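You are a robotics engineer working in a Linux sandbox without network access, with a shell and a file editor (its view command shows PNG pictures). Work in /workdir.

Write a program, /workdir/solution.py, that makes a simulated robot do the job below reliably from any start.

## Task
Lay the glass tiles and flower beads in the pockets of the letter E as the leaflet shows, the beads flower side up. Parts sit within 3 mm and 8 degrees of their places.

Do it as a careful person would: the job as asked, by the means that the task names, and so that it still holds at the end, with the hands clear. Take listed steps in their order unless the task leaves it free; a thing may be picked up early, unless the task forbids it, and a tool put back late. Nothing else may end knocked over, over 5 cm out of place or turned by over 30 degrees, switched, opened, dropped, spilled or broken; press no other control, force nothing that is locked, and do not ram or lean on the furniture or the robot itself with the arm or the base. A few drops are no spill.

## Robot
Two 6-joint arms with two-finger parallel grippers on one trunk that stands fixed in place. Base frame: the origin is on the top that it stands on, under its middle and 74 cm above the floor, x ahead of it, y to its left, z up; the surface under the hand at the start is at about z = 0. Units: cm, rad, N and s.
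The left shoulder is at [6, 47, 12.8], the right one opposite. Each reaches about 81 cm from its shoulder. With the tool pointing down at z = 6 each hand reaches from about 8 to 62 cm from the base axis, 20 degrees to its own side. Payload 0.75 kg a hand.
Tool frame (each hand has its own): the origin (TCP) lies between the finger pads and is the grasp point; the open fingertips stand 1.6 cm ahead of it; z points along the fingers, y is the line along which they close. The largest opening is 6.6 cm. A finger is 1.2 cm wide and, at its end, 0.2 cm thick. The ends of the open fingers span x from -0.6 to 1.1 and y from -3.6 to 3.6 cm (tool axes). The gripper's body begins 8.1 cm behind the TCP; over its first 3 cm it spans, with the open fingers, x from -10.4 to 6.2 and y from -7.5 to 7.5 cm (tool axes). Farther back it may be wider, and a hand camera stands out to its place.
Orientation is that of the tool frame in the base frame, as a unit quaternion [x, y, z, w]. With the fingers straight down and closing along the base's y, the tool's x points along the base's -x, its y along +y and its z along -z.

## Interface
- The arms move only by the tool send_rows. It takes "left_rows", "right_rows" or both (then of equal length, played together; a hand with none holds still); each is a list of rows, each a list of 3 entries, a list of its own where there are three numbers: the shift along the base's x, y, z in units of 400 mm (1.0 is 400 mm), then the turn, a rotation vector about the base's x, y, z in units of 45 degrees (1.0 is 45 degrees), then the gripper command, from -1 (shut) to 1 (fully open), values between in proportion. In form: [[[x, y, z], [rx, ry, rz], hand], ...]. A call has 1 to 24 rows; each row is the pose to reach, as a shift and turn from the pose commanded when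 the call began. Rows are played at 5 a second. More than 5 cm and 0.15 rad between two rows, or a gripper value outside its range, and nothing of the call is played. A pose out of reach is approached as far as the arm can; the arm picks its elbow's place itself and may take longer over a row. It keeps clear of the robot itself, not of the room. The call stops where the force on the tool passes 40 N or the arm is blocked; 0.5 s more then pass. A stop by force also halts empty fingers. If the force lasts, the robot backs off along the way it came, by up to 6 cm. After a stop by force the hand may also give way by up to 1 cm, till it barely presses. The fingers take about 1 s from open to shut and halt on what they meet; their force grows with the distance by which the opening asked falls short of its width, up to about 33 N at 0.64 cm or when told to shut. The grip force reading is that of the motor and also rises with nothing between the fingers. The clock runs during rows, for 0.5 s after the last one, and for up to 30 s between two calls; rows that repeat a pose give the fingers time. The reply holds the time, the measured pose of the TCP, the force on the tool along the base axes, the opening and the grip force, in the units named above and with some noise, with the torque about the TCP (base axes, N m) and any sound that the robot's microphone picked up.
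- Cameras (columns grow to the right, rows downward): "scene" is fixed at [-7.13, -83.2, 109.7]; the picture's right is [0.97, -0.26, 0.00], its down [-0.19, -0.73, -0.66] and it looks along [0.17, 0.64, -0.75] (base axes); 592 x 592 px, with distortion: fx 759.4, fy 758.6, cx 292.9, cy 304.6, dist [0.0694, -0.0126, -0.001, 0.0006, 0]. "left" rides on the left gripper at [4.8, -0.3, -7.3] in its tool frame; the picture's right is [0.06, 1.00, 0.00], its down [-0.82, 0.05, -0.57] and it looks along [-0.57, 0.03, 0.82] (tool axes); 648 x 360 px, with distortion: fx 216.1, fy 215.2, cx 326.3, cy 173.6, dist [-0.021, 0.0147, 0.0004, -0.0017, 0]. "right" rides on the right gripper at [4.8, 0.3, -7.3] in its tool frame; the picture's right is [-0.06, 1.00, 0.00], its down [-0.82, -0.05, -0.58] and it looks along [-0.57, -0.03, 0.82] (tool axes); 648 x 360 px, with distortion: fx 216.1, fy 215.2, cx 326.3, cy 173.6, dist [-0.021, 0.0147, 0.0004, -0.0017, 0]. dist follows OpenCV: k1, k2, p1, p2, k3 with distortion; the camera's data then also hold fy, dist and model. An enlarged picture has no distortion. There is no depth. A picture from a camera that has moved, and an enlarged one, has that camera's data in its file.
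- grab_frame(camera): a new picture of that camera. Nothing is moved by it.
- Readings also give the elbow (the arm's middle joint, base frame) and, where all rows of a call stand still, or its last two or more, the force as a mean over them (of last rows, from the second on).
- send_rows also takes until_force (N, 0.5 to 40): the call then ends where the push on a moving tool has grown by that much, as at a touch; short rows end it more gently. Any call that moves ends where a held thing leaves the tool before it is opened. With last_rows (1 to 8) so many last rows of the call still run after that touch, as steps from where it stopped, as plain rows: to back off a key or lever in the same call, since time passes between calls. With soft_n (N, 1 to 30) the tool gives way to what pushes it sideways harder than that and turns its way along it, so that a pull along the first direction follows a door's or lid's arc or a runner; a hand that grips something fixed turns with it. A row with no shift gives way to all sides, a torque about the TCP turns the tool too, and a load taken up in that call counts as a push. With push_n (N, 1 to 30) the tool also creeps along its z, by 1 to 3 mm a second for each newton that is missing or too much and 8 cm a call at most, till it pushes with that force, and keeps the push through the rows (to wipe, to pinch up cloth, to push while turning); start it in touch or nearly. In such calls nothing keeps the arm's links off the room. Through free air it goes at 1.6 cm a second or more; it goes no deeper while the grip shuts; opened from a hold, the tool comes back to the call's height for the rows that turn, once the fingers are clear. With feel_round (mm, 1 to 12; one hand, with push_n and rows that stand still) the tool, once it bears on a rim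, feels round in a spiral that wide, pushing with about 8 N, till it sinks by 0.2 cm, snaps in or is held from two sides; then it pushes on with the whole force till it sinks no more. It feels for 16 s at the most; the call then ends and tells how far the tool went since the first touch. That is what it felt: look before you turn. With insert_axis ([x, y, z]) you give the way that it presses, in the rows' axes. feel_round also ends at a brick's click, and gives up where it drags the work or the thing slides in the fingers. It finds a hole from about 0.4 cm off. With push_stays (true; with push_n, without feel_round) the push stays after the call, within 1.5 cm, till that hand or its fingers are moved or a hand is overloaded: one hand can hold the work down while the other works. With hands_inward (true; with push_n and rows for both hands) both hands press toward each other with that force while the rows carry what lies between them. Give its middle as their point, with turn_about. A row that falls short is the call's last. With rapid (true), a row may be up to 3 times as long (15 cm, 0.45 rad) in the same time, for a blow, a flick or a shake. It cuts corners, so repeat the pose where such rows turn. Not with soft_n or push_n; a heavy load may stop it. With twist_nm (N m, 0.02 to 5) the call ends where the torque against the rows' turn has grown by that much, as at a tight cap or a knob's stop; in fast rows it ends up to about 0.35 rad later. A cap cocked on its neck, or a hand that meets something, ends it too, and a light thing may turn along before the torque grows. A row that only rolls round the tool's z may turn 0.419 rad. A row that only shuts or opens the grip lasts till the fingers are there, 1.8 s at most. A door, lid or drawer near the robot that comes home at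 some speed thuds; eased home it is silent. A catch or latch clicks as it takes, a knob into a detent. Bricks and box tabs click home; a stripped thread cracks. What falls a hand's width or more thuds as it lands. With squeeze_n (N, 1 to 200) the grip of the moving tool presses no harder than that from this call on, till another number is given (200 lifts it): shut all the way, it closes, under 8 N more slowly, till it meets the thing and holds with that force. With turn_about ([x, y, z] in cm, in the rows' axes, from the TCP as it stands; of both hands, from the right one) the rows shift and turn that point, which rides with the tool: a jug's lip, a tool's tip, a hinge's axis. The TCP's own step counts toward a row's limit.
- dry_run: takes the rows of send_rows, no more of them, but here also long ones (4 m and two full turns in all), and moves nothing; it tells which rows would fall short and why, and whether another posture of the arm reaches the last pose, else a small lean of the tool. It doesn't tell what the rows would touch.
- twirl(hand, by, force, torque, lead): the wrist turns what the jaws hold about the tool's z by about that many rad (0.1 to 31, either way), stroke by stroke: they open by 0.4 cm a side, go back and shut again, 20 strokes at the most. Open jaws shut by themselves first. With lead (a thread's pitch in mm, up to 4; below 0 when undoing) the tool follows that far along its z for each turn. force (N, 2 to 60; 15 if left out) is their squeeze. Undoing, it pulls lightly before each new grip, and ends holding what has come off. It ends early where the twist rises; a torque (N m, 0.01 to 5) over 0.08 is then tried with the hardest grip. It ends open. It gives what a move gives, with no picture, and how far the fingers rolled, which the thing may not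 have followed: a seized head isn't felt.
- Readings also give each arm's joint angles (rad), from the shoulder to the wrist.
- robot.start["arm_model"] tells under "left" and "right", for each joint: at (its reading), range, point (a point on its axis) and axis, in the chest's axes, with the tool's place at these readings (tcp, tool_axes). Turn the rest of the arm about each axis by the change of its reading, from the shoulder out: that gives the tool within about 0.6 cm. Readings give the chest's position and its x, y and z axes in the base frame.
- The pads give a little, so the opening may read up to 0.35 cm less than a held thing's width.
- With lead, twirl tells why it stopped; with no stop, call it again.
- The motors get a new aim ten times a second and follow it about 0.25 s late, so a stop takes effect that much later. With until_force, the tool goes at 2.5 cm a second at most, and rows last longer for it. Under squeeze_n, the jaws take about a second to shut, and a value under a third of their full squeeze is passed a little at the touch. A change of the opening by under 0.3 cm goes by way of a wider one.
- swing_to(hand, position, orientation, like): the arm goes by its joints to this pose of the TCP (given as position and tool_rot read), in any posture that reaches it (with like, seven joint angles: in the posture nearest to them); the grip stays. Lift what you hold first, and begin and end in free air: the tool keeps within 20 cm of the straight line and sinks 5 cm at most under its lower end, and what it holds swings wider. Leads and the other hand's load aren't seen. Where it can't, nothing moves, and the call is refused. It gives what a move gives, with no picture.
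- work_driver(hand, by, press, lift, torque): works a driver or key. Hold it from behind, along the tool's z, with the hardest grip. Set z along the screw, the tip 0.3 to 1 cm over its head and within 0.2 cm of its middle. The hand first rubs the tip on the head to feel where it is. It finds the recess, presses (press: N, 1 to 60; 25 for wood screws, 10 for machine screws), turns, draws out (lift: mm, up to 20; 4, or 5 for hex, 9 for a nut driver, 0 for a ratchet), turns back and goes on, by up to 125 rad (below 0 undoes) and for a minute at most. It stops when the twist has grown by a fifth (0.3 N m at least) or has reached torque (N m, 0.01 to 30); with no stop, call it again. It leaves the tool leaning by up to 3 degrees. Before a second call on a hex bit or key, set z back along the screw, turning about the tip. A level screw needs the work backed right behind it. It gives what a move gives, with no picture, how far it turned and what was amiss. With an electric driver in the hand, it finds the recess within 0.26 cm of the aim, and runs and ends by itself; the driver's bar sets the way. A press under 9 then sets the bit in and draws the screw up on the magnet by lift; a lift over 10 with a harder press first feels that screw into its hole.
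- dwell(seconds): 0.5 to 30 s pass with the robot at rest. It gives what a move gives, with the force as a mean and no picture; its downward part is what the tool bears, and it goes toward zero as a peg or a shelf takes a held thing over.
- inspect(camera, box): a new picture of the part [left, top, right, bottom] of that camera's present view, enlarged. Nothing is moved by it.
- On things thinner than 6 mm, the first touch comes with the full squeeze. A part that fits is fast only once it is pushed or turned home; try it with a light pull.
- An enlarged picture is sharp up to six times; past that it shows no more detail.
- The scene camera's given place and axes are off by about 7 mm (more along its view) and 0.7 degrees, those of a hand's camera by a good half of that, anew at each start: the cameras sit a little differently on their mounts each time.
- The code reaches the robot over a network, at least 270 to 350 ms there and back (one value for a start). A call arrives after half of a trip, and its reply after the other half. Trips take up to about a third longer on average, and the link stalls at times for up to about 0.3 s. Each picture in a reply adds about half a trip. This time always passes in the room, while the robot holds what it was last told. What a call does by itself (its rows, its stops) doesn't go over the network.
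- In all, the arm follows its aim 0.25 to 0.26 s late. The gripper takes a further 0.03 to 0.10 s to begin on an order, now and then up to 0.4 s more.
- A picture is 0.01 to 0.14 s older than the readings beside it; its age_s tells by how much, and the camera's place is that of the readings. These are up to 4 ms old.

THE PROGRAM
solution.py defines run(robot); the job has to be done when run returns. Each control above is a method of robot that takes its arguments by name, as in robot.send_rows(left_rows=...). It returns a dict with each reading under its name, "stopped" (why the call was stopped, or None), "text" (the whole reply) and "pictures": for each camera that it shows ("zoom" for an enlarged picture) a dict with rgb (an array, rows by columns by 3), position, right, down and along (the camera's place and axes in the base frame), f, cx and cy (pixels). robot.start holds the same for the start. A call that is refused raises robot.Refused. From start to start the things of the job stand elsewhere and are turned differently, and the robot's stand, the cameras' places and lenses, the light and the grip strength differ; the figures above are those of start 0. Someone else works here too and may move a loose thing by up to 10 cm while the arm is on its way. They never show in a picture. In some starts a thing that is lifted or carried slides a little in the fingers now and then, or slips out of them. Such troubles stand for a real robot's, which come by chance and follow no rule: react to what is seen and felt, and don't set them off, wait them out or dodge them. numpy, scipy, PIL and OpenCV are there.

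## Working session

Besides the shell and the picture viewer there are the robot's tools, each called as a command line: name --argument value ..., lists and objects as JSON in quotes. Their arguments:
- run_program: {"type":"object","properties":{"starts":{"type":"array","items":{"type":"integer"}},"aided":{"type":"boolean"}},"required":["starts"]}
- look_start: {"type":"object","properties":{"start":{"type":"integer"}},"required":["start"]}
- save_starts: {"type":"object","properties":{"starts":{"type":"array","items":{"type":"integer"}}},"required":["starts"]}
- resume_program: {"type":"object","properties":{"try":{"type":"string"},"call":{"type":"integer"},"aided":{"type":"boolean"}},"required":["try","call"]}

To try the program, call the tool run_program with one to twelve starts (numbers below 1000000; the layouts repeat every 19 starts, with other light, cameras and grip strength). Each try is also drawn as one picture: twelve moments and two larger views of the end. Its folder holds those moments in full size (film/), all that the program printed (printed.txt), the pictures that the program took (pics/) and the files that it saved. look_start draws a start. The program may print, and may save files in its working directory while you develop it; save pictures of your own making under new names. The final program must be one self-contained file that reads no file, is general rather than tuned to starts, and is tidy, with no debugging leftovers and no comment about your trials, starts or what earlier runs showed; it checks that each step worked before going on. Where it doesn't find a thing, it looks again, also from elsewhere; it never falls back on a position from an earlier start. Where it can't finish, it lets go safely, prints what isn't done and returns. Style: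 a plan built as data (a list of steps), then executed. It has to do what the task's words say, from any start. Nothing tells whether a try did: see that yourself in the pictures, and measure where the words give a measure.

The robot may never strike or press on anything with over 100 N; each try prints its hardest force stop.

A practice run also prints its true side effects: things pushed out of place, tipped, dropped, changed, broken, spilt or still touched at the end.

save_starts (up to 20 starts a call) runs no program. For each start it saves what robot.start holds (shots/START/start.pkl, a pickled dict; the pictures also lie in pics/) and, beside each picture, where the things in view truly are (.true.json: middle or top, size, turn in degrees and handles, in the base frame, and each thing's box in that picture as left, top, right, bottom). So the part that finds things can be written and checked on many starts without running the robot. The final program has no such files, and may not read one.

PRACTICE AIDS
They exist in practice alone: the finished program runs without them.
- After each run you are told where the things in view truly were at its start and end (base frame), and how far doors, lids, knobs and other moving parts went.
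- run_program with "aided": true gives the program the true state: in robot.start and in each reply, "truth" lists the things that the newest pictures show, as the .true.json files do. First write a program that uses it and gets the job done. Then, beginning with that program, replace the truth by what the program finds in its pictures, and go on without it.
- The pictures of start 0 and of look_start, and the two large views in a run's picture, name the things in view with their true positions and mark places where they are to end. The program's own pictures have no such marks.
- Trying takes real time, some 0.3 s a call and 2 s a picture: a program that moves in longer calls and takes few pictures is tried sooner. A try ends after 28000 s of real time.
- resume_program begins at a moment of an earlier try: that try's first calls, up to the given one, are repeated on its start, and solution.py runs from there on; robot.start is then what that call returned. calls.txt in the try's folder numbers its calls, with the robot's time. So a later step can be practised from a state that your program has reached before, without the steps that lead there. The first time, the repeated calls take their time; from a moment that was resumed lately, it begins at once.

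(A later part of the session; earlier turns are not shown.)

```bash
cd /workdir && sed -n 128,330p runs/042_start400009/log.txt | cut -c1-190
```

```text
 122.1 p25   letter 241 1.00 [-0.31 -0.75 -0.08  0.16 -0.04  0.28]
 122.1 p25 SEATED? green 0.89 0.33 green 0.97 [-0.58 -0.37 -0.02 -0.02  0.02 -0.48] 0.17
 122.1 p25 ===== lay the green tile of row 1, column 3
 122.1 p25 choose (0, 2) green [[3.8, 3.2, 3.3], [0.7, 0.7, 0.7], [0.6, 0.6, 0.7], [0.1, 0.1, 0.2]]
 128.1 p25    went left [25.  0. 24.  0.  0.] 16 [ -7.71   4.61 -20.93]
 131.8 p25    went right [54.66  0.62  8.    0.01  0.26] 11 [3.72 2.41 4.96]
 131.8 p26   part green green [0.92 0.79 0.5  0.39] [ 0.32 -0.95 -0.54  0.05 -0.01 40.62] at [ 50.27 -14.56  -0.05] 0.07
 131.8 p26   outlined 0.92 1.00
 135.6 p26    went right [54.89  0.63  3.1   0.08  0.56] 5 [ -3.39  -0.47 -11.05]
 135.6 p26 pick right green [ 50.27 -14.56  -0.05] [54.89  0.63  0.7   0.08  0.56] 1.52 3.70  
 135.6 p27   part green green [0.94 0.81] [-0.11 -0.06 -0.09 -0.09 -0.07 -0.03] at [ 50.27 -14.57  -0.06] 0.13
 135.6 p27   outlined 0.94 1.00
 137.9 p27    step [2.23 0.67 2.17] turn 
 139.2 p27    step [ 1.51  0.8  -0.22]  
 139.2 p28   part green green [0.98 0.88] [ 0.28  0.69 -0.36  0.02 -0.1  -0.04] at [ 50.24 -14.5   -0.1 ] 0.02
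 139.2 p28   outlined 0.98 0.98
 139.2 p28   grip miss [-1.28 -1.5   0.59]
 141.2 p28    gripmove 0.00 54.71 [ 0.85 -0.24  0.34]
 141.2 p28   shut 2.10 [-2.52 -0.   -7.95 -0.   30.98  0.  ]
 142.8 p28    step [-2.34  0.33 -1.69]  
 142.8 p29   held 2.10 0.97 0.93 [-9.53 -0.   -0.03 -0.05 26.    0.02]
 142.8 p29 NOTE poor hold
 142.8 p29   grip height [-10.71  -0.    -3.07  -0.04  56.99   0.03]
 142.8 p29   ground
 142.8 p29   places [np.float64(3.1872948397855696)] 24
 142.8 p29 set down [13. 15.  0.] [62.95  1.46  1.22  0.28  0.75] 0.24
 149.4 p29    went right [60.85  1.45  5.17  0.29  0.75] 16 [-2.63 -0.32 -7.7 ]
 149.4 p30   still 2.10 1.00 0.97 [-0.64 -0.   -0.   -0.04 -0.03  0.11]
 149.4 p31   held 2.10 0.97 0.93 [-0.04 -0.    0.02 -0.06  0.02  0.09]
 149.4 p31 NOTE poor hold
 149.4 p31   grip height [-10.72  -0.    -3.03  -0.05  57.01   0.15]
 153.5 p31    went right [62.96  1.46  2.72  0.28  0.75] 6 [ -3.5   -2.74 -12.76]
 155.0 p31    step [-1.1   2.73  2.78] turn 
 156.4 p31    step [-0.75  0.96  1.37]  touch
 157.7 p31    step [-0.67  0.21 -0.58]  touch
 157.7 p31   put [13.07 14.98  0.12]
 159.0 p31    gripmove 3.70 62.96 [-0.82  0.25 -0.96]
 160.7 p31    step [ 0.78 -2.27 -1.72]  
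 160.7 p31 choose (0, 2) green [[3.8, 3.2, 2.9], [0.7, 0.7, 1.0], [0.6, 0.6, 0.0], [0.1, 0.1, 0.6]]
 168.3 p31    went right [25.  0. 24.  0.  0.] 24 [ 0.34 -2.17  2.07]
 175.0 p31    went left [63.22 -1.37  8.   -0.    0.52] 21 [ 0.2   1.67 -9.97]
 175.0 p32   part green green [0.86 0.83 0.49 0.38] [-0.97 -2.87 -0.74  0.02  0.   26.3 ] at [ 18.56 -17.71  -0.07] 0.14
 175.0 p32   outlined 0.86 1.00
 175.0 p32   tray [-4.88  4.6 ]
 178.8 p32    went left [65.91 -1.38  3.08  0.27  0.56] 6 [ -1.22   3.06 -12.83]
 178.8 p32 pick left green [ 18.56 -17.71  -0.07] [65.91 -1.38  0.68  0.27  0.56] 1.56 3.70  
 178.8 p33   part green green [0.98 0.91] [ 0.42 -0.39  0.41 -0.16 -0.04  0.02] at [ 18.55 -17.77  -0.03] 0.08
 178.8 p33   outlined 0.98 1.00
 180.9 p33    step [-1.16 -0.67 -1.43] turn 
 182.2 p33    step [-0.24  0.34  0.34]  
 182.2 p34   part green green [0.99 0.92] [-0.01  0.59 -0.19 -0.26 -0.13  0.07] at [ 18.6  -17.74  -0.05] 0.17
 182.2 p34   outlined 0.99 1.00
 182.2 p34   grip miss [-0.28 -0.6  -0.15]
 184.1 p34    gripmove 0.00 66.00 [ 0.36 -0.42  0.5 ]
 184.1 p34   shut 2.10 [-4.16  0.   -6.11 -0.   30.9   0.  ]
 185.8 p34    step [-0.68  4.31 -6.14]  
 185.8 p35   held 2.10 0.93 0.93 [-8.7  -0.   -0.28 -0.05 24.94  0.54]
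 185.8 p35 NOTE poor hold
 185.8 p35   grip height [-11.77  -0.    -1.88   0.1   55.84   0.55]
 185.8 p35   ground
 185.8 p35   places [np.float64(3.7385904015335476)] 24
 185.8 p35 set down [13.  3.  0.] [44.55 -1.43  1.18 -1.55  0.75] 0.22
 192.5 p35    went left [44.56 -1.38  5.14 -1.6   0.75] 18 [  1.51   2.54 -16.24]
 192.5 p36   still 2.10 1.00 0.98 [-2.35 -0.   -0.02 -0.02 -0.11  0.06]
 192.5 p37   held 2.10 0.93 0.87 [ 0.75  0.   -0.17 -0.1  -0.38  0.43]
 192.5 p37 NOTE poor hold
 192.5 p37   grip height [-11.49   0.01  -2.6    0.22  55.46   0.99]
 195.9 p37    went left [44.55 -1.43  2.71 -1.56  0.74] 3 [-1.09 -1.01 -7.28]
 197.4 p37    step [ 0.58 -2.6   1.95] turn 
 198.7 p37    step [ 0.77 -2.51  2.29]  touch
 200.1 p37    step [ 0.42 -0.77  0.58]  touch
 200.1 p37   put [12.96  3.07 -0.02]
 201.4 p37    gripmove 3.70 44.48 [ 0.1 -0.2 -0.5]
 203.1 p37    step [ 0.42 -0.16  3.22]  
 203.1 p37 choose (0, 2) green [[3.8, 2.9, 2.9], [0.7, 1.0, 0.7], [0.6, 0.0, 0.0], [0.1, 0.6, 0.1]]
 208.0 p37    went left [46.07 -1.41  8.   -0.01  0.  ] 15 [-0.34 -0.52 -3.59]
 208.0 p38   part green green [0.96 0.9  0.53 0.45] [-1.12 -1.19 -1.   -0.26 -0.09  9.33] at [12.23  2.93 -0.1 ] 0.14
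 208.0 p38   outlined 0.96 1.00
 211.5 p38    went left [44.49 -1.43  3.01  0.02  0.38] 5 [ -0.12   1.12 -10.46]
 211.5 p38 pick left green [12.23  2.93 -0.1 ] [44.49 -1.43  0.61  0.02  0.38] 0.75 3.70  
 211.5 p39   part green green [0.98 0.91] [-0.32  0.1   1.03  0.07 -0.14  0.15] at [12.23  2.97  0.  ] 0.12
 211.5 p39   outlined 0.98 1.00
 213.7 p39    step [ 0.66  1.27 -0.4 ] turn 
 215.0 p39    step [0.87 0.47 1.02]  
 216.3 p39    step [-0.04 -1.4   1.34]  
 216.3 p40   part green green [0.99 0.94] [-0.31  0.06 -0.19 -0.12 -0.07 -0.1 ] at [12.23  3.   -0.02] 0.13
 216.3 p40   outlined 0.99 1.00
 216.3 p40   grip miss [ 0.02  1.09 -1.15]
 218.3 p40    gripmove 0.00 44.32 [ 0.54 -0.38  0.39]
 218.3 p40   shut 2.10 [-1.17  0.   -5.96 -0.   21.16  0.  ]
 220.0 p40    step [-1.51  0.71  0.17]  
 220.0 p41   held 2.10 0.97 0.88 [-0.12  0.03 -0.32 -0.09  0.12  0.21]
 220.0 p41   grip height [-1.4   0.03 -6.22 -0.05 21.28  0.23]
 220.0 p41 TROUBLE the part does not go into its pocket 
 223.5 p41    step [-1.31  1.79 -0.51]  
 223.5 p41   ground
 223.5 p41   places [np.float64(2.8826506904196227)] 24
 223.5 p41 set down [10. 24.  0.] [23.24 -1.4   0.63 -0.    0.37] 0.00
 228.0 p41    went left [20.44 -1.4   5.54 -0.    0.37] 10 [-0.33  3.91 -9.02]
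 228.0 p42   still 2.10 1.00 0.94 [-0.18 -0.04 -0.    0.01 -0.01  0.11]
 230.8 p42    went left [23.24 -1.4   2.13 -0.    0.37] 3 [-0.13  2.9  -3.92]
 232.1 p42    step [ 0.82  0.98 -1.4 ] turn 
 233.4 p42    step [0.32 0.48 0.03]  touch
 234.7 p42    step [ 0.28  1.98 -1.67]  touch
 234.7 p42   put [ 9.97 23.8  -0.03]
 236.8 p42    gripmove 3.70 23.43 [-0.44 -0.32  0.11]
 238.3 p42    step [-1.22  0.15 -0.28]  
 238.3 p42 choose (0, 2) green [[3.8, 2.9, 2.9], [0.7, 1.0, 1.0], [0.6, 0.0, 0.0], [0.1, 0.6, 0.6]]
 241.1 p42    went left [25.13 -1.39  8.   -0.01  0.  ] 5 [ 0.05 -1.01 -0.13]
 241.1 p43   part green green [0.82 0.78 0.51 0.39] [-2.72  0.99  0.13 -0.29  0.05 10.3 ] at [ 9.9  23.74  0.01] 0.21
 241.1 p43   outlined 0.82 1.00
 244.8 p43    went left [23.58 -1.4   3.13  0.01  0.38] 5 [-0.06  1.39 -3.66]
 244.8 p43 pick left green [ 9.9  23.74  0.01] [23.58 -1.4   0.73  0.01  0.38] 0.75 3.70  
 244.8 p44   part green green [0.99 0.92] [-0.13  0.38  0.31 -0.17  0.03 -0.09] at [ 9.94 23.76  0.04] 0.13
 244.8 p44   outlined 0.99 1.00
 246.9 p44    step [0.1  0.91 0.1 ] turn 
 248.2 p44    step [ 1.06  1.87 -0.05]  
 249.6 p44    step [ 0.39 -0.65  0.55]  
 249.6 p45   part green green [0.99 0.93] [-0.52  0.46 -0.3  -0.24 -0.18 -0.07] at [ 9.97 23.82  0.01] 0.02
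 249.6 p45   outlined 0.99 1.00
 249.6 p45   grip miss [-0.75  0.06 -0.26]
 251.5 p45    gripmove 0.00 23.49 [ 0.34 -0.5   0.57]
 251.5 p45   shut 2.10 [-2.34  0.   -6.47  0.   21.23  0.  ]
 253.0 p45    step [-3.35  0.68  0.  ]  
 253.0 p46   held 2.10 0.98 0.92 [ 0.07  0.04 -0.57 -0.   -0.12 -0.05]
 253.0 p46   grip height [-2.48  0.04 -7.03 -0.01 21.11 -0.05]
 253.0 p46 TROUBLE the part does not go into its pocket 
 256.6 p46    step [-0.72 -0.18  0.02]  
 256.6 p46   ground
 256.6 p46   places [np.float64(2.8827144732496897)] 24
 256.6 p46 set down [10. 24.  0.] [23.31 -1.4   0.75  0.    0.37] 0.00
 259.3 p46    went left [20.52 -1.4   5.66  0.    0.37] 1 [-0.44  3.57 -2.87]
 259.3 p47   still 2.10 0.90 0.83 [-0.1  -0.06 -0.   -0.01  0.11  0.38]
 262.1 p47    went left [23.31 -1.4   2.25  0.    0.37] 3 [-0.66  2.45 -3.65]
 263.4 p47    step [ 0.93 -0.55 -0.34] turn 
 264.6 p47    step [ 0.62  0.44 -0.12]  touch
 265.9 p47    step [ 0.47  2.41 -2.  ]  touch
 265.9 p47   put [ 9.96 23.76  0.  ]
 267.4 p47    gripmove 3.70 23.55 [-1.54 -0.42 -0.58]
 268.9 p47    step [-0.83 -0.42 -0.58]  
 268.9 p47 choose (0, 2) green [[3.8, 2.9, 2.9], [0.7, 1.0, 1.0], [0.6, 0.0, 0.0], [0.1, 0.6, 0.6]]
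 271.8 p47    went left [25.17 -1.39  8.   -0.01  0.  ] 5 [ 0.77 -1.1   1.26]
 271.8 p48   part green green [0.83 0.79 0.49 0.4 ] [-2.53  0.53  0.25 -0.15  0.01 10.53] at [ 9.94 23.76  0.02] 0.13
 271.8 p48   outlined 0.83 1.00
 275.3 p48    went left [23.57 -1.4   3.14  0.02  0.38] 5 [-0.69  3.34 -5.72]
 275.3 p48 pick left green [ 9.94 23.76  0.02] [23.57 -1.4   0.74  0.02  0.38] 0.75 3.70  
 275.3 p49   part green green [0.97 0.91] [-0.24 -0.01  0.44 -0.02 -0.01  0.04] at [ 9.94 23.78  0.07] 0.12
 275.3 p49   outlined 0.98 1.00
 277.5 p49    step [ 1.48  0.87 -1.22] turn 
 278.8 p49    step [0.26 0.57 0.62]  
 278.8 p50   part green green [1.   0.94] [ 0.34  0.32 -0.55 -0.18 -0.13  0.01] at [ 9.98 23.75  0.01] 0.15
 278.8 p50   outlined 1.00 1.00
 278.8 p50   grip miss [-0.64 -0.29 -0.07]
 280.8 p50    gripmove 0.00 23.59 [ 0.63 -0.3   0.33]
 280.8 p50   shut 2.10 [-2.83  0.   -6.48  0.   22.1   0.  ]
 282.6 p50    step [-3.23 -0.44  0.69]  
 282.6 p51   held 2.10 0.99 0.90 [-0.44  0.02 -0.12 -0.13  0.27  0.18]
 282.6 p51   grip height [-3.28  0.02 -6.43 -0.1  22.37  0.2 ]
 288.1 p51    went left [64.14 -0.82  4.97 -0.58  0.39] 17 [1.75 1.46 4.31]
 288.1 p51 drop (0, 2) [64.14 -0.82  2.77 -0.58  0.39] 1.32 3.70
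 288.1 p52   still 2.10 0.86 0.75 [-0.27 -0.01 -0.01  0.01  0.25 -0.22]
 288.1 p52   letter 163 0.99 [-0.34 -1.1   0.45 -0.06 -0.06 -0.02]
 288.1 p52   MISS [ 1.43 -1.07 17.32 -1.44  0.31 -0.17] [3.2, -2.5, 2.4]
 290.3 p52    step [2.2  0.72 3.14]  
 290.3 p53   still 2.10 0.97 0.87 [-0.22 -0.06 -0.   -0.01  0.1  -0.05]
 290.3 p53   letter 142 0.97 [-0.31  0.62  0.47 -0.17 -0.08 -0.06]
 290.3 p53   MISS [ 0.22 -2.44  4.49 -1.78  0.36 -0.3 ] [10.1, -8.4, 6.8]
 292.2 p53    step [ 1.37 -0.08  2.1 ]  
 292.2 p54   still 2.10 0.99 0.86 [-0.22 -0.02 -0.   -0.01  0.07 -0.2 ]
 292.2 p54   letter 144 0.98 [-0.39  0.59  0.79 -0.19 -0.07  0.05]
 292.2 p54   MISS [-0.27 -1.32  5.11 -1.76  0.35 -0.35] [-11.3, 10.7, -1.4]
 294.1 p54    step [-0.05  0.14  2.08]  
 294.1 p55   still 2.10 1.00 0.85 [-0.21 -0.02 -0.    0.    0.08 -0.25]
 294.1 p55   letter 148 0.97 [-0.62  0.9   0.38 -0.15 -0.07 -0.01]
 294.1 p55   MISS [ 0.05  0.17  5.77 -1.78  0.36 -0.45] [-10.8, 11.5, -0.8]
 296.0 p55    step [-0.39 -0.49  0.45]  touch
 296.0 p56   still 2.10 0.88 0.80 [-0.2  -0.04 -0.   -0.01  0.1  -0.21]
 296.0 p56   letter 127 0.96 [-0.87  0.55  0.4  -0.1  -0.04 -0.01]
 296.0 p56   MISS [ 0.11  0.44  0.46 -1.7   0.32 -0.22] [9.7, -8.2, 6.0]
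 297.9 p56    gripmove 3.70 64.07 [-2.23 -2.55  0.12]
 299.4 p56    step [-1.6   0.5  -5.81]  
 299.4 p57   letter 183 1.00 [ 0.37  1.58  0.22 -0.19 -0.07 -0.19]
 299.4 p57 SEATED? green 0.87 0.24 green 0.94 [ 0.04  0.76  0.1   0.01  0.15 -0.29] 0.11
 299.4 p57 ===== lay the green tile of row 4, column 3
 299.4 p57 choose (3, 2) green [[0.7, 1.0], [0.6, 0.0], [0.1, 0.6]]
 305.6 p57    went left [25.  0. 24.  0.  0.] 18 [ -5.06   4.55 -14.8 ]
 309.2 p57    went right [23.3   1.31  8.    0.02  0.  ] 10 [ 0.01  1.66 -3.56]
 309.2 p58   part green green [0.77 0.73 0.56 0.42] [ -1.9   -1.81  -0.03  -0.19   0.09 -41.23] at [ 11.31 -26.69  -0.  ] 0.15
 309.2 p58   outlined 0.77 1.00
 312.9 p58    went right [21.    1.32  3.07 -0.46  0.21] 6 [-0.88 -2.09 -5.12]
 312.9 p58 pick right green [ 11.31 -26.69  -0.  ] [21.    1.32  0.67 -0.46  0.21] 0.68 3.70  
 312.9 p59   part green green [0.99 0.84] [ 0.18  0.37  0.1  -0.19  0.06 -0.11] at [ 11.3  -26.65   0.01] 0.09
 312.9 p59   outlined 0.99 1.00
 315.1 p59    step [-0.32 -0.53 -0.79] turn 
 316.6 p59    step [ 0.41 -0.32  0.6 ]  
 316.6 p60   part green green [0.98 0.91] [ 0.24  0.16 -0.1  -0.14 -0.03  0.14] at [ 11.3  -26.62  -0.  ] 0.05
 316.6 p60   outlined 0.98 1.00
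 316.6 p60   grip miss [-0.45  0.03 -0.51]
 318.6 p60    gripmove 0.00 21.05 [ 0.75 -0.05 -0.69]
 318.6 p60   shut 2.10 [-1.   -0.   -6.14 -0.   11.71  0.  ]
 320.1 p60    step [-0.78  0.1   2.58]  
 320.1 p61   held 2.10 0.97 0.89 [-0.06 -0.11  0.1  -0.08 -0.06 -0.16]
 320.1 p61   grip height [-1.04 -0.11 -6.03 -0.1  11.66 -0.15]
```

```bash
cd /workdir && sed -n 276,420p dev/p6_job.py
```

```text
        part.pose = pic.pose @ part.seen if part.astray else level(pic.pose @ part.seen)
        expected, part.colour, part.measured = part.colour, colour, True
        return colour == expected

    def find_lost(self):
        """Look for the part that has fallen or sits badly. It may lie anyhow, and on the letter too."""
        (colour, near), table, self.lost = self.lost, self.table, None
        for height, turn in ((10, 0), (20, 1.5)):
            pic = self.view(self.arms, np.r_[near[:2], LETTER_TOP], height, turn)
            if apart(shift(*near), table.letter) < 20:
                self.track_letter(pic, 1.0)
            for middle in table.strays(pic, colour, near):
                part = self.examine(colour, middle)
                if part:
                    return part
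        self.last_place = near * [1, 1, 0]

    def examine(self, colour, middle):
        """Fit a part of any attitude in two close pictures."""
        table, shape, found = self.table, shape_of(colour), []
        pics = [self.view(self.arms, middle, 6.5, turn, ASLANT / 2, AHEAD_BOX) for turn in (1.2, -1.2)]
        for pic, second in (pics, pics[::-1]):
            hidden, hidden_second = pic.mask(pic.fingers, 2), second.mask(second.fingers, 2)
            sight = next((spot for spot in table.strays(pic, colour, middle) if norm(spot - middle) < 2.5), middle)
            for fit in fit_anyhow(pic, inv(pic.pose) @ shift(*sight), shape, hidden):
                place = pic.pose @ fit.pose
                if (table.can_lie(place, shape) and outlined(pic, fit.pose, shape, hidden) > 0.8
                        and part_colour(pic, fit.pose, shape, hidden) == colour):
                    other = fit_edges(second, inv(second.pose) @ place, shape.edges,
                                      (0.15, 0.15, 0.15, 0.02, 0.02, 0.02), (8, 5, 3, 2), 0.02, hidden=hidden_second)
                    upright = face_up(pic, fit.pose, shape) or face_up(second, other.pose, shape)
                    found.append(((fit.score + other.score) / 2, place, upright))
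        score, place, upright = max(found, key=lambda match: match[0], default=(0, np.eye(4), False))
        log('NOTE examine', colour, middle, score, carry(place, [0, 0, 0.6]), np.degrees([tilt_of(place), yaw_of(place)]), upright)  # DEV
        if score < 0.42 or any(norm((place - other)[:3, 3]) < 0.8 for other in table.places(colour)):
            return None
        part = Part(colour, place)
        part.measured, part.astray, part.upright = True, True, upright
        table.loose = [other for other in table.loose if other.measured or other.distance(place[:2, 3]) > 2] + [part]
        return part

    # choosing

    def picks(self, part):
        """The holds on a loose part. A tile in a tight place may also be taken off its middle."""
        period = np.pi if tilt_of(part.pose) > 0.6 else part.shape.period if part.measured else np.pi / 4
        lack = self.table.obstacles(but=part)
        found = holds(self.arms, part.pose, period, lack)
        if (found and found[0].cost < 2.5) or part.shape.round or part.astray:
            return found
        return holds(self.arms, part.pose, period, lack, (0, 0.6, -0.6))

    def drops(self, pocket):
        lack = self.table.obstacles(letter=False)
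        return holds(self.arms, self.table.seat(pocket), shape_of(COLOURS[pocket]).period, lack)

    def choose(self, pocket):
        """The loose part for this pocket that leaves the best ones for the other pockets of its colour."""
        colour = COLOURS[pocket]
        if not self.listed(colour):
            self.search(colour)
        parts = self.listed(colour)
        pockets = [pocket] + [p for p in COLOURS if COLOURS[p] == colour and p != pocket and p not in self.table.filled]
        picks, drops = [self.picks(part) for part in parts], [self.drops(p) for p in pockets]
        costs = np.array([[effort(pick, drop) + 3 * part.failures for part, pick in zip(parts, picks)]
                          for drop in drops])
        log('choose', pocket, colour, costs.round(1).tolist())  # DEV
        costs[0] -= 2 * NO_WAY
        return parts[linear_sum_assignment(costs)[1][0]]

    def ways(self, part, pocket):
        """The holds on a part, the best first, each with whether it serves the pocket too."""
        picks, drops = self.picks(part), self.drops(pocket)
        direct = [(cost, pick, True) for cost, pick, _ in pairs(picks, drops)]
        relayed = [(pick.cost + RELAY_COST + (drops[0].cost if drops else 0), pick, False) for pick in picks]
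        ways = {}
        for _, pick, serves in sorted(direct + relayed, key=lambda way: way[0] + 4 * part.shuns(way[1])):
            ways.setdefault(id(pick), (pick, serves))
        return list(ways.values())

    # handling

    def fetch(self, pocket):
        """Choose a part for a pocket, look at it closely and pick it up."""
        if self.lost:
            self.find_lost()
        part = next((part for part in self.table.loose if part.astray), None) or self.choose(pocket)
        if part.astray and part.upright and part.colour == COLOURS[pocket] and self.table.holds(pocket, part.pose):
            self.table.loose.remove(part)
            return self.table.filled.append(pocket)
        part.failures += 1
        if not part.astray and not self.look_over(part, pocket):
            return
        last_resort = [(hold, False) for hold in askew_holds(self.arms, part.pose, self.table.obstacles(but=part))]
        for hold, serves in self.ways(part, pocket)[:8] + last_resort:
            hold.arm.opening = hold.opening
            a_little_nearer = shift(*rot_z(hold.arm.polar(hold.tip)[1]) @ [-0.3, 0, 0]) @ hold.tip
            if self.go(hold.arm, over(hold, hold.tip, 2.4), a_little_nearer):
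                part.shunned.append(yaw_of(hold.tip))
                self.reach_round(part, hold)
                return self.lift(part, hold, serves and not part.astray)
        part.astray = False
        raise Trouble('the part is out of reach')

    def look_over(self, part, pocket):
        """Measure a part and what stands round it from close by. Tells whether it is there and suits the pocket."""
        table, ways, part.measured = self.table, self.ways(part, pocket), False
        if part.failures > 4:
            self.strike_off(part)
            return False
        pic = self.view([ways[0][0].arm] if ways else self.arms, part.pose[:3, 3] + [0, 0, 0.6], 8)
        if table.from_letter(part.pose[:3, 3]) < 4:
            self.track_letter(pic, 1.0)
        self.note_parts(pic, part)
        if not self.measure(pic, part, 1.0):
            return False
        part.tray = Overview(pic, TRAY_HIGH, 0.12, table.covered(pic)).tray_beside(part.pose[:2, 3])
        if part.tray is not None: log('  tray', (inv(part.tray) @ part.pose)[:2, 3] - TRAY_HALF)  # DEV
        return part.colour == COLOURS[pocket]

    def sight_part(self, part, hold, doubt):
        """Look at a part from between the fingers, and tell where their tips have to go."""
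        if not self.measure(hold.arm.look(CLOSE_BOX), part, doubt):
            raise Trouble('the part is not where it was')
        return grip_pose(part.pose, yaw_of(hold.tip if hold.askew else part.pose), hold.lean, hold.offset)

    def reach_round(self, part, hold):
        """Lower the fingers round a part, looking as they go down. If they rest on something, they are narrowed."""
        arm = hold.arm
        log('pick', arm.side, part.colour, part.pose[:3, 3], arm.polar(hold.tip), hold.cost, hold.opening, "NOTE offset" * bool(hold.offset), "NOTE askew" * hold.askew)  # DEV
        part.pose = turned_like(part.pose, yaw_of(hold.tip), part.shape.period)
        tip = self.sight_part(part, hold, 0.9)
        arm.step(over(hold, tip, 1.1), turn=True)
        for opening, leeway in ((hold.opening, 0.13), (AMPLE if hold.askew else NARROW - 0.1, 0.32)):
            arm.opening = opening
            arm.settle(over(hold, tip, 1.0), (opening - 2.2) / 5, 0.4, 3)
            if (arm.tip() - tip)[2, 3] > 1.45:
                raise Trouble('something is in the way of the fingers')
            for _ in range(2):
                arm.settle(tip, 0.2, 0.09, 2)
                tip = self.sight_part(part, hold, 0.3)
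                miss = (arm.tip() - tip)[:3, 3]
                log('  grip miss', miss * 10)  # DEV
                if norm(miss[:2]) < 0.3 and -0.13 < miss[2] < leeway:
                    return
```

```bash
cd /workdir && cat dev/p5_table.py
```

```text
# ------------------------------------------------------------------ what stands on the table

GRIP_HEIGHT, CRUISE = 0.62, 5.8
AMPLE, ROOMY, NARROW = 4.5, 3.7, 2.9
LEAN_RANGE = np.radians([-33, 43])
# The robot's own body as capsules: two ends, the radius, and the radius that the arms refuse to enter.
ROBOT_BODY = [((0, 0, -9), (0, 0, 1), 4.6, 4.6), ((0, 0, 5), (-12, 0, 56), 2.6, 2.6),
              ((6, 47, 0), (6, 47, 13), 7.0, 9.4), ((6, -47, 0), (6, -47, 13), 7.0, 9.4)]


class Part:
    """A loose part. Until it is measured from close by, its turn is unknown and its colour a guess."""

    def __init__(self, colour, at):
        self.colour, self.pose, self.measured, self.failures = colour, at, False, 0
        self.tray = None       # the pose of a tray that stands beside it
        self.shunned = []      # the yaws of the holds that have failed on it
        self.seen = None       # its pose in the frame of the camera that measured it last
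        self.arm = None        # the arm that holds it
        self.astray = False    # whether it has fallen, and may lie tilted or on the letter
        self.upright = True    # whether any flower is on top
        self.ready = False     # whether it is held so that it can go straight into its pocket

    @property
    def shape(self):
        return shape_of(self.colour)

    @property
    def held(self):
        """Its pose in the tip frame of the hand that holds it."""
        return inv(self.arm.tip_in_camera) @ self.seen

    @property
    def lean(self):
        """The lean of the holding hand at which it is level."""
        return np.arctan2(-self.held[0, 2], -self.held[2, 2])

    def held_well(self):
        """Whether the hand stays clear of the letter when it sets the part into a pocket."""
        lowest = carry(inv(self.held), hand_points(2 * PART_HALF)[0])[:, 2].min()
        return lowest > POCKET_DEPTH - 0.2 and LEAN_RANGE[0] - 0.08 < self.lean < LEAN_RANGE[1]

    def shuns(self, hold):
        """How often the fingers have failed to close on it from about this direction."""
        return sum(abs(wrap(yaw_of(hold.tip) - yaw, np.pi)) < 0.6 for yaw in self.shunned)

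    def distance(self, xy):
        return norm(self.pose[:2, 3] - xy[:2])


@lru_cache
def hand_points(opening):
    """Points on the fingers, the camera and the gripper's body in the tip frame, and the room that each wants."""
    fingers = [(x, side * (opening / 2 + y), -back) for back in (0, 0.4, 0.9, 1.5, 2.2, 3, 4.5, 7) for side in (1, -1)
               for x in (-0.5 - 0.37 * back, 0, 0.5 + 0.2 * back) for y in (0.1 * back, 0.15 + 0.455 * back)]
    body = grid(np.linspace(-10.85, 5.75, 7), np.linspace(-7.5, 7.5, 5), [-9.65])
    camera = [(x, y, z) for x, z in ((6.3, -7.5), (7.7, -9.55)) for y in (-2.3, 0, 2.3)]
    points = np.vstack([fingers, camera, body, body[::2] - [0, 0, 4], body[::2] * [0.7, 0.7, 2.3]])
    return points, np.minimum(0.3 - 0.12 * points[:, 2], 1.5)


def grip_pose(place, yaw, lean, offset):
    """Where the fingertips go to hold a part whose underside is at this place, offset ahead of its middle."""
    centre = carry(place, [0, 0, PART_HIGH / 2]) + offset * rot_z(yaw)[:, 0]
    return pointing(centre + [0, 0, GRIP_HEIGHT - PART_HIGH / 2 + 0.25 * abs(np.sin(lean))], yaw, lean)


class Table:
    """What is known of the letter, the leaflet and the parts."""

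    def __init__(self):
        self.letter = self.leaflet = None
        self.loose, self.filled = [], []

    def seat(self, pocket):
        """The pose of a part that sits in a pocket."""
        return self.letter @ seat_in_letter(pocket)

    def holds(self, pocket, place):
        """Whether a part at this place sits in a pocket."""
        offset = inv(self.seat(pocket)) @ place
        return norm(offset[:3, 3]) < 0.3 and tilt_of(offset) < 0.09

    def can_lie(self, place, shape):
        """Whether a part could lie like this: neither in the air, nor inside the letter or a part in its pocket."""
        middle = carry(inv(self.letter) @ place, [0, 0, PART_HIGH / 2])
        return (-0.5 < carry(place, shape.corners)[:, 2].min() < LETTER_TOP + (0.3 if tilt_of(place) > 0.09 else 1.1)
                and not any(np.all((bar.min(0) < middle) & (middle < bar.max(0) - [0, 0, 0.3])) for bar in LETTER_BARS)
                and all(norm(middle - pocket_at(pocket)) > 1 for pocket in self.filled))

    def places(self, colour):
        """The poses of the parts of a colour that are in their pockets or have been measured on the table."""
        return ([self.seat(pocket) for pocket in self.filled if COLOURS[pocket] == colour]
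                + [part.pose for part in self.loose if part.colour == colour and part.measured])

    def from_letter(self, spot):
        return norm(np.maximum(np.abs(carry(inv(self.letter), spot))[:2] - OUTLINE.max(0)[:2], 0))

    def room(self, spot):
        """The distance from a point on the table to the nearest part or to the letter."""
        return min([self.from_letter(spot) + PART_HALF] + [part.distance(spot) for part in self.loose])

    def covered(self, pic, letter=True):
        """The pixels in which no loose part is looked for."""
        camera = inv(pic.pose)
        bodies = [carry(camera @ self.leaflet, LEAFLET + np.sign(LEAFLET - [5, 0, 0]) * [0.7, 1.2, 1.2])]
        bodies += [carry(camera, 1.1 * radius * circle(12) + centre)
                   for a, b, radius, _ in ROBOT_BODY for centre in np.linspace(a, b, 24) if centre[2] > -1]
        if letter:
            bodies += [carry(camera @ self.letter, bar + 0.3 * np.sign(bar - bar.mean(0))) for bar in LETTER_BARS]
            bodies += [carry(camera @ self.seat(pocket), 1.2 * TILE.corners) for pocket in self.filled]
        return pic.mask(bodies + pic.fingers, 3)

    def strays(self, pic, colour, near):
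        """Points on the lines of sight on which a picture may show a part of this colour that is not accounted for."""
        known = [carry(inv(pic.pose) @ place, 1.05 * TILE.corners) for place in self.places(colour)]
        return Overview(pic, LETTER_TOP, 0.2, self.covered(pic, letter=False) | pic.mask(known)).patches(colour, near)

    def obstacles(self, but=None, letter=True):
        """A function that tells how badly a hand lacks room: 0 not at all, 1 when it touches something."""
        boxes = [(self.letter @ shift(*bar.mean(0)), np.ptp(bar, axis=0) / 2) for bar in LETTER_BARS if letter]
        boxes += [(self.seat(pocket), (PART_HALF, PART_HALF, PART_HIGH)) for pocket in self.filled]
        boxes += [(part.pose, (PART_HALF, PART_HALF, PART_HIGH) if part.measured else (1.3, 1.3, 1.4))
                  for part in self.loose if part is not but]
        boxes.append((np.eye(4), (200, 200, 0)))
        if but and but.tray is not None:
            boxes.append((but.tray, (TRAY_HALF, TRAY_HALF, TRAY_HIGH + but.pose[2, 3])))
        frames, halves = np.array([inv(T) for T, _ in boxes]), np.array([half for _, half in boxes])
        slope = np.array([-LEAFLET_HIGH, LEAFLET_RUN]) / np.hypot(LEAFLET_HIGH, LEAFLET_RUN)
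        leaflet = inv(self.leaflet)

        def lack(tip, opening):
            points, wanted = hand_points(opening)
            points = carry(tip, points)
            beyond = np.abs(points @ frames[:, :3, :3].transpose(0, 2, 1) + frames[:, None, :3, 3]) - halves[:, None]
            gaps = [(norm(np.maximum(beyond, 0), axis=-1) + np.minimum(beyond.max(-1), 0)).min(0)]
            x, y, z = carry(leaflet, points).T
            gaps.append(np.max([slope @ [x, z], np.abs(y) - LEAFLET_HALF, x - LEAFLET_DEEP, z - LEAFLET_HIGH], 0) - 0.5)
            for a, b, _, radius in ROBOT_BODY:
                axis = np.subtract(b, a)
                foot = a + np.clip((points - a) @ axis / (axis @ axis), 0, 1)[:, None] * axis
                gaps.append(np.maximum(norm(points - foot, axis=1) - radius, -0.15))
            gap = np.min(gaps, 0)
            return max(0, np.max(1 - gap / np.where(gap > 0, wanted, 0.3)))
        return lack


# ------------------------------------------------------------------ choosing poses and routes

LEANS = {np.radians(degrees): cost for degrees, cost in
         ((0, 0), (12, 0.6), (-12, 0.7), (22, 1.5), (-22, 1.6), (32, 3.0), (-32, 3.0))}
RELAY_COST, NO_WAY = 6.0, 1000.0
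Hold = namedtuple('Hold', 'cost arm tip opening lean offset askew', defaults=[False])


def over(hold, tip, height):
    """A pose on the way down to a hold. An askew one is approached along the fingers."""
    ahead = -np.tan(hold.lean) if hold.askew else hold.offset / 2.4
    return shift(*height * rot_z(yaw_of(tip)) @ [ahead, 0, 1]) @ tip


def droop(out):
    """How much lower than usual a travelling hand may hang this far out from its shoulder."""
    return 0.08 * max(out - 38, 0)


def pose_cost(arm, tip, opening, lack):
    rise = CRUISE + droop(apart(tip, shift(*arm.shoulder))) - tip[2, 3]
    strain = max(arm.strain(tip), arm.strain(shift(z=max(rise, 0)) @ tip))
    if np.isinf(strain):
        return np.inf
    tight = lack(tip, opening)
    return strain + 4 * tight ** 2 if tight < 1.7 else np.inf


def rated(arm, tip, lack, lean=0.0, offset=0.0):
    """A hold with its cost, and with the opening that leaves the fingers enough room."""
    cost, opening = pose_cost(arm, tip, ROOMY, lack), ROOMY
    if cost > 1.2 and np.isfinite(arm.strain(tip)):
        cost, opening = min((cost, opening), (pose_cost(arm, tip, NARROW, lack) + 0.6, NARROW))
    return Hold(cost + LEANS[lean] / 2 + 2 * abs(offset), arm, tip, opening, lean, offset)


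def easiest(options):
    return sorted((hold for hold in options if np.isfinite(hold.cost)), key=lambda hold: hold.cost)


def turns(period):
    return np.arange(0, 2 * np.pi - 0.01, period)


def holds(arms, place, period, lack, offsets=(0,)):
    """Every way to have the fingers round a part at this place, the easiest first."""
    return easiest(rated(arm, grip_pose(place, yaw_of(place) + turn, lean, offset), lack, lean, offset)
                   for arm, lean, turn, offset in product(arms, LEANS, turns(period), offsets))


def askew_holds(arms, place, lack):
    """The last resort very near a shoulder or very far: leaning along the arm, however the part is turned."""
    found = []
    for arm, (lean, side), offset in product(arms, ((-0.66, 1), (0.75, -1)), (0, 0.35)):
        tip = grip_pose(place, arm.polar(place)[1], lean, side * offset)
        found.append(Hold(pose_cost(arm, tip, AMPLE, lack) + offset, arm, tip, AMPLE, lean, side * offset, True))
    return easiest(found)


def puts(part, place, lack, tilt=0.0):
    """Every way to have a held part on a place, level or tilted, the easiest first."""
    resting = pose(rot_y(tilt), (0, 0, -carry(pose(rot_y(tilt)), part.shape.corners)[:, 2].min()))
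    return easiest(rated(part.arm, place @ flat(0, 0, 0, turn) @ resting @ inv(part.held), lack)
                   for turn in turns(part.shape.period))


def pairs(picks, drops):
    """The picks and drops that suit each other, with their cost, the easiest first."""
    return sorted(((pick.cost + drop.cost, pick, drop) for pick, drop in product(picks, drops)
                   if pick.arm is drop.arm and pick.lean == drop.lean), key=lambda pair: pair[0])


def effort(picks, drops):
    """The cost of the best way from a place to a pocket, with or without a stop on the table."""
    if not picks or not drops:
        return NO_WAY
    return min([picks[0].cost + drops[0].cost + RELAY_COST] + [cost for cost, _, _ in pairs(picks, drops)[:1]])


def routes(arm, goal, lack):
    """Chains of poses to a goal: up, round the shoulder and down. The roomiest comes first."""
    start, end = arm.polar(arm.tip()), arm.polar(goal)
    near = norm((arm.tip() - goal)[:2, 3]) < 12
    found = []
    for lift, (inner, outer) in product((0, 7, 15), ((0, 99), (22, 99), (22, 40), (26, 26))):
        raised = [arm.risen(CRUISE + droop(start[0]) + lift),
                  np.r_[end[:2], max(end[2], CRUISE + droop(end[0]) + lift), end[3:]]]
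        drawn = [np.r_[np.clip(p[0], inner, outer), p[1:]] for p in raised]
        corners, chain, aloft = [start, raised[0], drawn[0], drawn[1], raised[1], end], [], []
        for leg, (a, b) in enumerate(zip(corners, corners[1:])):
            d = b - a
            size = max(norm([d[0], d[1] * max(a[0], b[0]), d[2]]) / 4.4, np.hypot(d[1] + d[3], d[4]) / 0.14)
            if size > 0.05:
                stops = np.linspace(a, b, int(size) + 2)[1:]
                poses = [arm.from_polar(*stop) for stop in stops]
                chain += poses + poses[-1:]
                aloft += zip(poses, stops[:, 0]) if 0 < leg < 4 else []
        if all(np.isfinite(arm.strain(tip)) for tip, _ in aloft):
            hanging = [shift(z=-0.7 - droop(out)) @ tip for tip, out in aloft[:-1]]
            tight = max([lack(tip, max(arm.opening, 2.2)) for tip in hanging], default=0)
            found.append((5 * tight + 0.02 * len(chain), chain[:-1] or [goal]))
            if tight == 0 and (near or len(found) > 3):
                break
    return [chain for cost, chain in sorted(found, key=lambda route: route[0]) if cost < 10]


def viewpoints(arm, target, height, turn, slant, lack):
    """Poses from which the hand's camera sees a point, the easiest first."""
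    x, y = (target - arm.shoulder)[:2]
    found = []
    for lean, more, lift in product(np.radians([0, 15, -15, 22, 30, -30]), (0, 0.5, -0.5, 1.2, -1.2, 2, -2), (0, 5)):
        hand = pointing([0, 0, height + lift], np.arctan2(y, x) + turn + more, lean)
        camera, sight = (hand @ inv(arm.tip_in_camera))[:3, 3], hand[:3, :3] @ [-0.2, 0, 1]
        tip = shift(*(target - camera - sight * (target[2] - camera[2]) / sight[2])) @ hand
        cost = pose_cost(arm, tip, WIDEST, lack) + (2 + 4 * slant) * abs(lean - slant) + abs(more) + 0.15 * lift
        found.append((cost + 0.3 * max(0, 20 - arm.polar(tip)[0]), tip))
    return [view for view in sorted(found, key=lambda view: view[0]) if np.isfinite(view[0])]
```

```bash
cd /workdir && cat dev/p4_arm.py
```

```text
# ------------------------------------------------------------------ the arms

UPPER_ARM, FOREARM, HAND, ELBOW_BEND = 30.59, 30.0, 19.97, 0.196
JOINT_LOW = np.array([-2.9, -1.7, ELBOW_BEND + 0.3, -2.9, 0.3, -2.9])
JOINT_HIGH = np.array([2.9, 1.19, 3.05, 2.9, 2.15, 2.9])
VIEW_ERRORS = np.array([0.08, 0.08, 0.05, 0.003, 0.003, 0.008])
USUAL_ERRORS = np.array([0.014, 0.008, 0.008, 0.025, 0.025, 0.07, 0.1, 0.1, 0.1, 0.006, 0.006, 0.006])
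WIDEST, SHUT = 6.6, 0.0
WHOLE_BOX, WIDE_BOX = [0, 0, 648, 360], [114, 0, 534, 233]
CLOSE_BOX, AHEAD_BOX = [204, 60, 444, 193], [204, 12, 444, 145]


class Trouble(Exception):
    """Something did not go as planned, and the step has to be taken afresh."""


def between(a, b, longest):
    """Evenly spaced poses after a, up to b."""
    move, turn = b[:3, 3] - a[:3, 3], rotvec(b[:3, :3] @ a[:3, :3].T)
    count = int(max(norm(move) / longest, norm(turn) / 0.148)) + 1
    return [pose(Rotation.from_rotvec(turn * s).as_matrix() @ a[:3, :3], a[:3, 3] + move * s)
            for s in np.arange(1, count + 1) / count]


class Arm:
    """One arm. Poses are those of the tip frame, corrected by the arm's calibration."""

    def __init__(self, robot, side):
        self.robot, self.side, self.sign = robot, side, 1 if side == 'right' else -1
        self.reading = robot.start
        model, chest = robot.start['arm_model'][side], np.array(robot.start['chest position'])
        self.shoulder = chest + model['point'][1]
        tool = pose(Rotation.from_matrix(np.transpose(model['tool_axes'])).as_matrix(), chest + model['tcp'])
        self.tip_in_camera = self.tip_as_given = inv(Picture(robot.start['pictures'][side]).pose) @ tool @ TIP
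        self.errors, self.views, self.letter = np.zeros(12), [], None
        self.slack = np.zeros(6)
        self.aimed_axes = tool[:3, :3]
        self.opening = self.width = WIDEST

    # kinematics

    def forward(self, q):
        waist, upper, fore = rot_z(self.sign * q[0]), q[1] + ELBOW_BEND, q[1] + q[2]
        R = waist @ rot_y(fore) @ rot_z(self.sign * q[3]) @ rot_y(q[4]) @ rot_z(self.sign * q[5])
        wrist = UPPER_ARM * rot_y(upper)[:, 2] + FOREARM * rot_y(fore)[:, 2]
        return pose(R, self.shoulder + waist @ wrist + HAND * R[:, 2])

    def joints(self, tool):
        x, y, z = wrist = tool[:3, 3] - HAND * tool[:3, 2] - self.shoulder
        waist = np.arctan2(y, x)
        elbow = np.arccos(np.clip((wrist @ wrist - UPPER_ARM ** 2 - FOREARM ** 2) / (2 * UPPER_ARM * FOREARM), -1, 1))
        upper = np.arctan2(np.hypot(x, y), z) - np.arctan2(FOREARM * np.sin(elbow), UPPER_ARM + FOREARM * np.cos(elbow))
        M = (rot_z(waist) @ rot_y(upper + elbow)).T @ tool[:3, :3]
        return np.array([self.sign * waist, upper - ELBOW_BEND, elbow + ELBOW_BEND,
                         self.sign * np.arctan2(M[1, 2], M[0, 2]), np.arccos(np.clip(M[2, 2], -1, 1)),
                         self.sign * np.arctan2(M[2, 1], -M[2, 0])])

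    def tip_from(self, tool, errors=None):
        """Where the fingertips truly are when the tool is read at this pose."""
        errors = self.errors if errors is None else errors
        q = self.joints(tool)
        return self.forward(q + errors[:6]) @ inv(self.forward(q)) @ tool @ TIP @ twist(errors[6:])

    def tool_for(self, tip):
        tool = tip @ inv(TIP)
        for _ in range(3):
            tool = tip @ inv(self.tip_from(tool)) @ tool
        return tool

    def strain(self, tip):
        """How awkward a pose is: it grows as the arm stretches and the wrist rolls. Out of reach it is infinite."""
        q = self.joints(tip @ inv(TIP)) - self.errors[:6]
        if np.any((q < JOINT_LOW) | (q > JOINT_HIGH)):
            return np.inf
        return 4 * max(0, JOINT_LOW[2] + 0.35 - q[2]) + 0.15 * q[5] ** 2 + 0.3 * q[3] ** 2

    def polar(self, tip):
        """A pose as distance and bearing from the shoulder, height, turn from that bearing, and lean."""
        x, y = (tip[:3, 3] - self.shoulder)[:2]
        axis = rot_z(-yaw_of(tip)) @ tip[:3, 2]
        bearing, lean = np.arctan2(y, x), np.arctan2(axis[0], -axis[2])
        return np.array([np.hypot(x, y), bearing, tip[2, 3], wrap(yaw_of(tip) - bearing), lean])

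    def from_polar(self, out, bearing, z, turn, lean):
        return pointing([*self.shoulder[:2] + out * rot_z(bearing)[:2, 0], z], bearing + turn, lean)

    # readings

    def tool(self):
        return pose(Rotation.from_quat(self.reading[self.side + '_tool_rot']).as_matrix(),
                    self.reading[self.side + '_position'])

    def tip(self):
        return self.tip_from(self.tool())

    def risen(self, height):
        """The polar pose at this height over the hand, unless it is higher. A stretched arm draws in as it rises."""
        out, bearing, z, turn, lean = self.polar(self.tip())
        rise = max(height - z, 0)
        elbow = self.joints(shift(z=rise) @ self.tool())[2] - self.errors[2]
        return np.array([out - (0.6 + 0.35 * rise) * (elbow < JOINT_LOW[2] + 0.15), bearing, z + rise, turn, lean])

    def holding(self):
        return self.opening == SHUT and self.width > 0.8

    def look(self, box):
        """An enlarged picture from the hand's camera."""
        return keep(self.placed(Picture(self.robot.inspect(camera=self.side, box=box)['pictures']['zoom'])), self)  # DEV
        return self.placed(Picture(self.robot.inspect(camera=self.side, box=box)['pictures']['zoom']))

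    def placed(self, pic):
        """A picture just taken, with its camera and the fingers placed by the arm's reading and calibration."""
        pic.pose = self.tip() @ inv(self.tip_in_camera)
        pic.fingers = [carry(self.tip_in_camera, body) for body in finger_bodies(self.width)]
        return pic

    # motion

    def dead_band(self, tool):
        """How far each joint trails its aim because of friction."""
        out = norm((tool[:3, 3] - self.shoulder)[:2])
        return np.array([2.2, 0.3 * out, 7.0, 2.5, 3.0, 2.0]) / 1000

    def aim(self):
        return pose(self.aimed_axes, self.forward(self.joints(self.tool()) + self.slack)[:3, 3])

    def rows(self, base, aims):
        grip, rows, last = 2 * self.opening / WIDEST - 1, [], np.zeros(3)
        for T in aims:
            turn = rotvec(T[:3, :3] @ base[:3, :3].T)
            last = turn if norm(turn - last) < np.pi else turn * (1 - 2 * np.pi / norm(turn))
            rows.append([((T[:3, 3] - base[:3, 3]) / 40).tolist(), (last / (np.pi / 4)).tolist(), grip])
        return {self.side + '_rows': rows}

    def can_follow(self, tips):
        """Whether the robot can pass these poses without meeting itself."""
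        picks = np.unique(np.linspace(0, len(tips) - 1, 24).round().astype(int))
        try:
            reply = self.robot.dry_run(**self.rows(self.aim(), [self.tool_for(tips[k]) for k in picks]))
        except self.robot.Refused:
            return False
        if 'every row is in reach' not in reply['text']: log('dry', reply['text'][:300])  # DEV
        return 'every row is in reach' in reply['text']

    def send(self, aims, touching=False):
        """Play tool poses, and keep track of where in its dead band each joint stands."""
        before, last, slack = self.joints(self.tool()), self.aim(), self.slack
        first, loaded = self.joints(last), self.holding() and self.width < 2.6
        self.reading = self.robot.send_rows(**self.rows(last, aims))
        self.width = self.reading[self.side + '_grip_width']
        DEV['clock'] = self.reading['clock']  # DEV
        band = self.dead_band(self.tool()) + 0.03 * touching
        if np.abs(self.joints(aims[-1]) - first).max() < 0.15:
            slack = np.clip(slack + self.joints(aims[-1]) - first - (self.joints(self.tool()) - before), -band, band)
        else:
            for a, b in zip([last] + aims, aims):
                slack = np.clip(slack + self.joints(b) - self.joints(a), -band, band)
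        self.slack, self.aimed_axes = slack, aims[-1][:3, :3]
        short = np.abs(untwist(inv(aims[-1]) @ self.tool()) / [3, 3, 3, 0.09, 0.09, 0.09]).max() > 1
        stopped = self.reading['stopped']
        if short or stopped:
            log('SHORT', untwist(inv(aims[-1]) @ self.tool()), stopped, self.reading['text'][:300])  # DEV
            if not stopped:
                self.reading = self.robot.send_rows(**self.rows(aims[-1], aims[-2::-1] + [last]))
            self.aimed_axes, self.slack = self.tool()[:3, :3], np.zeros(6)
            raise Trouble(stopped or 'the hand did not get where it was sent')
        if loaded and not self.holding():
            raise Trouble('the part has slipped out')

    def step(self, tip, turn=False, touching=False):
        """A short straight move; without turn the hand keeps the axes that it was last told."""
        start, goal = self.aim(), self.tool_for(tip)
        now = self.joints(self.tool())
        axes = goal[:3, :3] @ self.tool()[:3, :3].T @ start[:3, :3] if turn else start[:3, :3]
        band, aim, wanted = self.dead_band(goal), pose(axes, goal[:3, 3]), (goal @ TIP)[:3, 3]
        bias = now + self.slack - self.joints(start)
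        miss = (self.forward(now) @ TIP)[:3, 3] - (self.tool() @ TIP)[:3, 3]
        trials = []
        for _ in range(40):
            asked = self.joints(aim) + bias
            short = wanted + miss - (self.forward(np.clip(now, asked - band, asked + band)) @ TIP)[:3, 3]
            trials.append((norm(short), aim))
            aim = pose(axes, np.clip(aim[:3, 3] + 0.8 * short, goal[:3, 3] - 2, goal[:3, 3] + 2))
        aim = min(trials, key=lambda trial: trial[0])[1]
        aims = between(start, aim, 1.5)[:23]
        self.send(aims + aims[-1:], touching)
        log('   step', (tip[:3, 3] - self.tip()[:3, 3]) * 10, 'turn' * bool(turn), 'touch' * bool(touching))  # DEV

    def settle(self, tip, across, up, tries):
        """Step until the fingertips are this near to their place."""
        for _ in range(tries):
            miss = tip[:3, 3] - self.tip()[:3, 3]
            if norm(miss[:2]) < across and abs(miss[2]) < up:
                break
            self.step(tip)

    def follow(self, tips):
        """Move along a chain of tip poses."""
        aims = [self.tool_for(tip) for tip in tips + tips[-1:]]
        while aims:
            rows = [self.aim()]
            while aims and len(rows) < 22 and norm(rotvec(rows[-1][:3, :3] @ rows[0][:3, :3].T)) < 2.4:
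                rows += between(rows[-1], aims.pop(0), 4.9)
            self.send(rows[1:25])

    def sweep(self, goal):
        """Swing straight to a polar pose, high above the table."""
        start = self.polar(self.tip())
        self.follow([self.from_polar(*start + share * (goal - start)) for share in np.linspace(0.1, 1, 10)])

    def swing(self, tip):
        """The way out of a posture that no route leaves: rise, then go to a pose by the joints."""
        self.step(self.from_polar(*self.risen(12)))
        tool = self.tool_for(tip)
        self.reading = self.robot.swing_to(hand=self.side, position=tool[:3, 3].tolist(),
                                           orientation=Rotation.from_matrix(tool[:3, :3]).as_quat().tolist(),
                                           like=list(self.robot.start[self.side + '_joint angles']))
        self.aimed_axes, self.slack = self.tool()[:3, :3], np.zeros(6)
        if self.reading['stopped']:
            raise Trouble(self.reading['stopped'])

    def grip(self, opening):
        """Open or shut the fingers. Most of the joints' slack is let out, lest the arm creep or press."""
        self.opening, now = opening, self.joints(self.tool())
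        tense, eased = (self.forward(now + share * self.slack) for share in (1, 0.4))
        was = self.tip()  # DEV
        self.send([pose((eased @ inv(tense))[:3, :3] @ self.aimed_axes, eased[:3, 3])] * 2, touching=True)
        log('   gripmove', opening, self.polar(was)[0], (self.tip() - was)[:3, 3] * 10)  # DEV

    def still_holding(self):
        """Read the fingers afresh."""
        self.width = self.robot.dwell(seconds=0.5)[self.side + '_grip_width']
        return self.holding()


def fit_errors(arms, letter):
    """Fit the arms' errors to their views of the letter. Gives the letter's pose, or None if the views disagree."""
    def misses(x):
        back, errors = inv(flat(x[0], x[1], LETTER_TOP, x[2])), x[3:].reshape(len(arms), -1)
        offs = [untwist(back @ arm.tip_from(tool, own) @ inv(arm.tip_in_camera) @ seen)
                for arm, own in zip(arms, errors) for tool, seen in arm.views]
        return np.r_[(offs / VIEW_ERRORS).ravel(), (errors / USUAL_ERRORS).ravel()]
    first = np.r_[letter[:2, 3], yaw_of(letter), np.ravel([arm.errors for arm in arms])]
    best = least_squares(misses, first, x_scale=np.r_[1, 1, 0.1, np.tile(USUAL_ERRORS, len(arms))])
    log('calibrate', len(arms), best.x[:3], best.x[3:].reshape(len(arms), -1)[:, :6].ravel() * 1000, np.abs(best.fun).max())  # DEV
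    if np.abs(best.fun).max() > 6:
        return None
    for arm, own in zip(arms, best.x[3:].reshape(len(arms), -1)):
        arm.errors = own
    return flat(best.x[0], best.x[1], LETTER_TOP, best.x[2])
```

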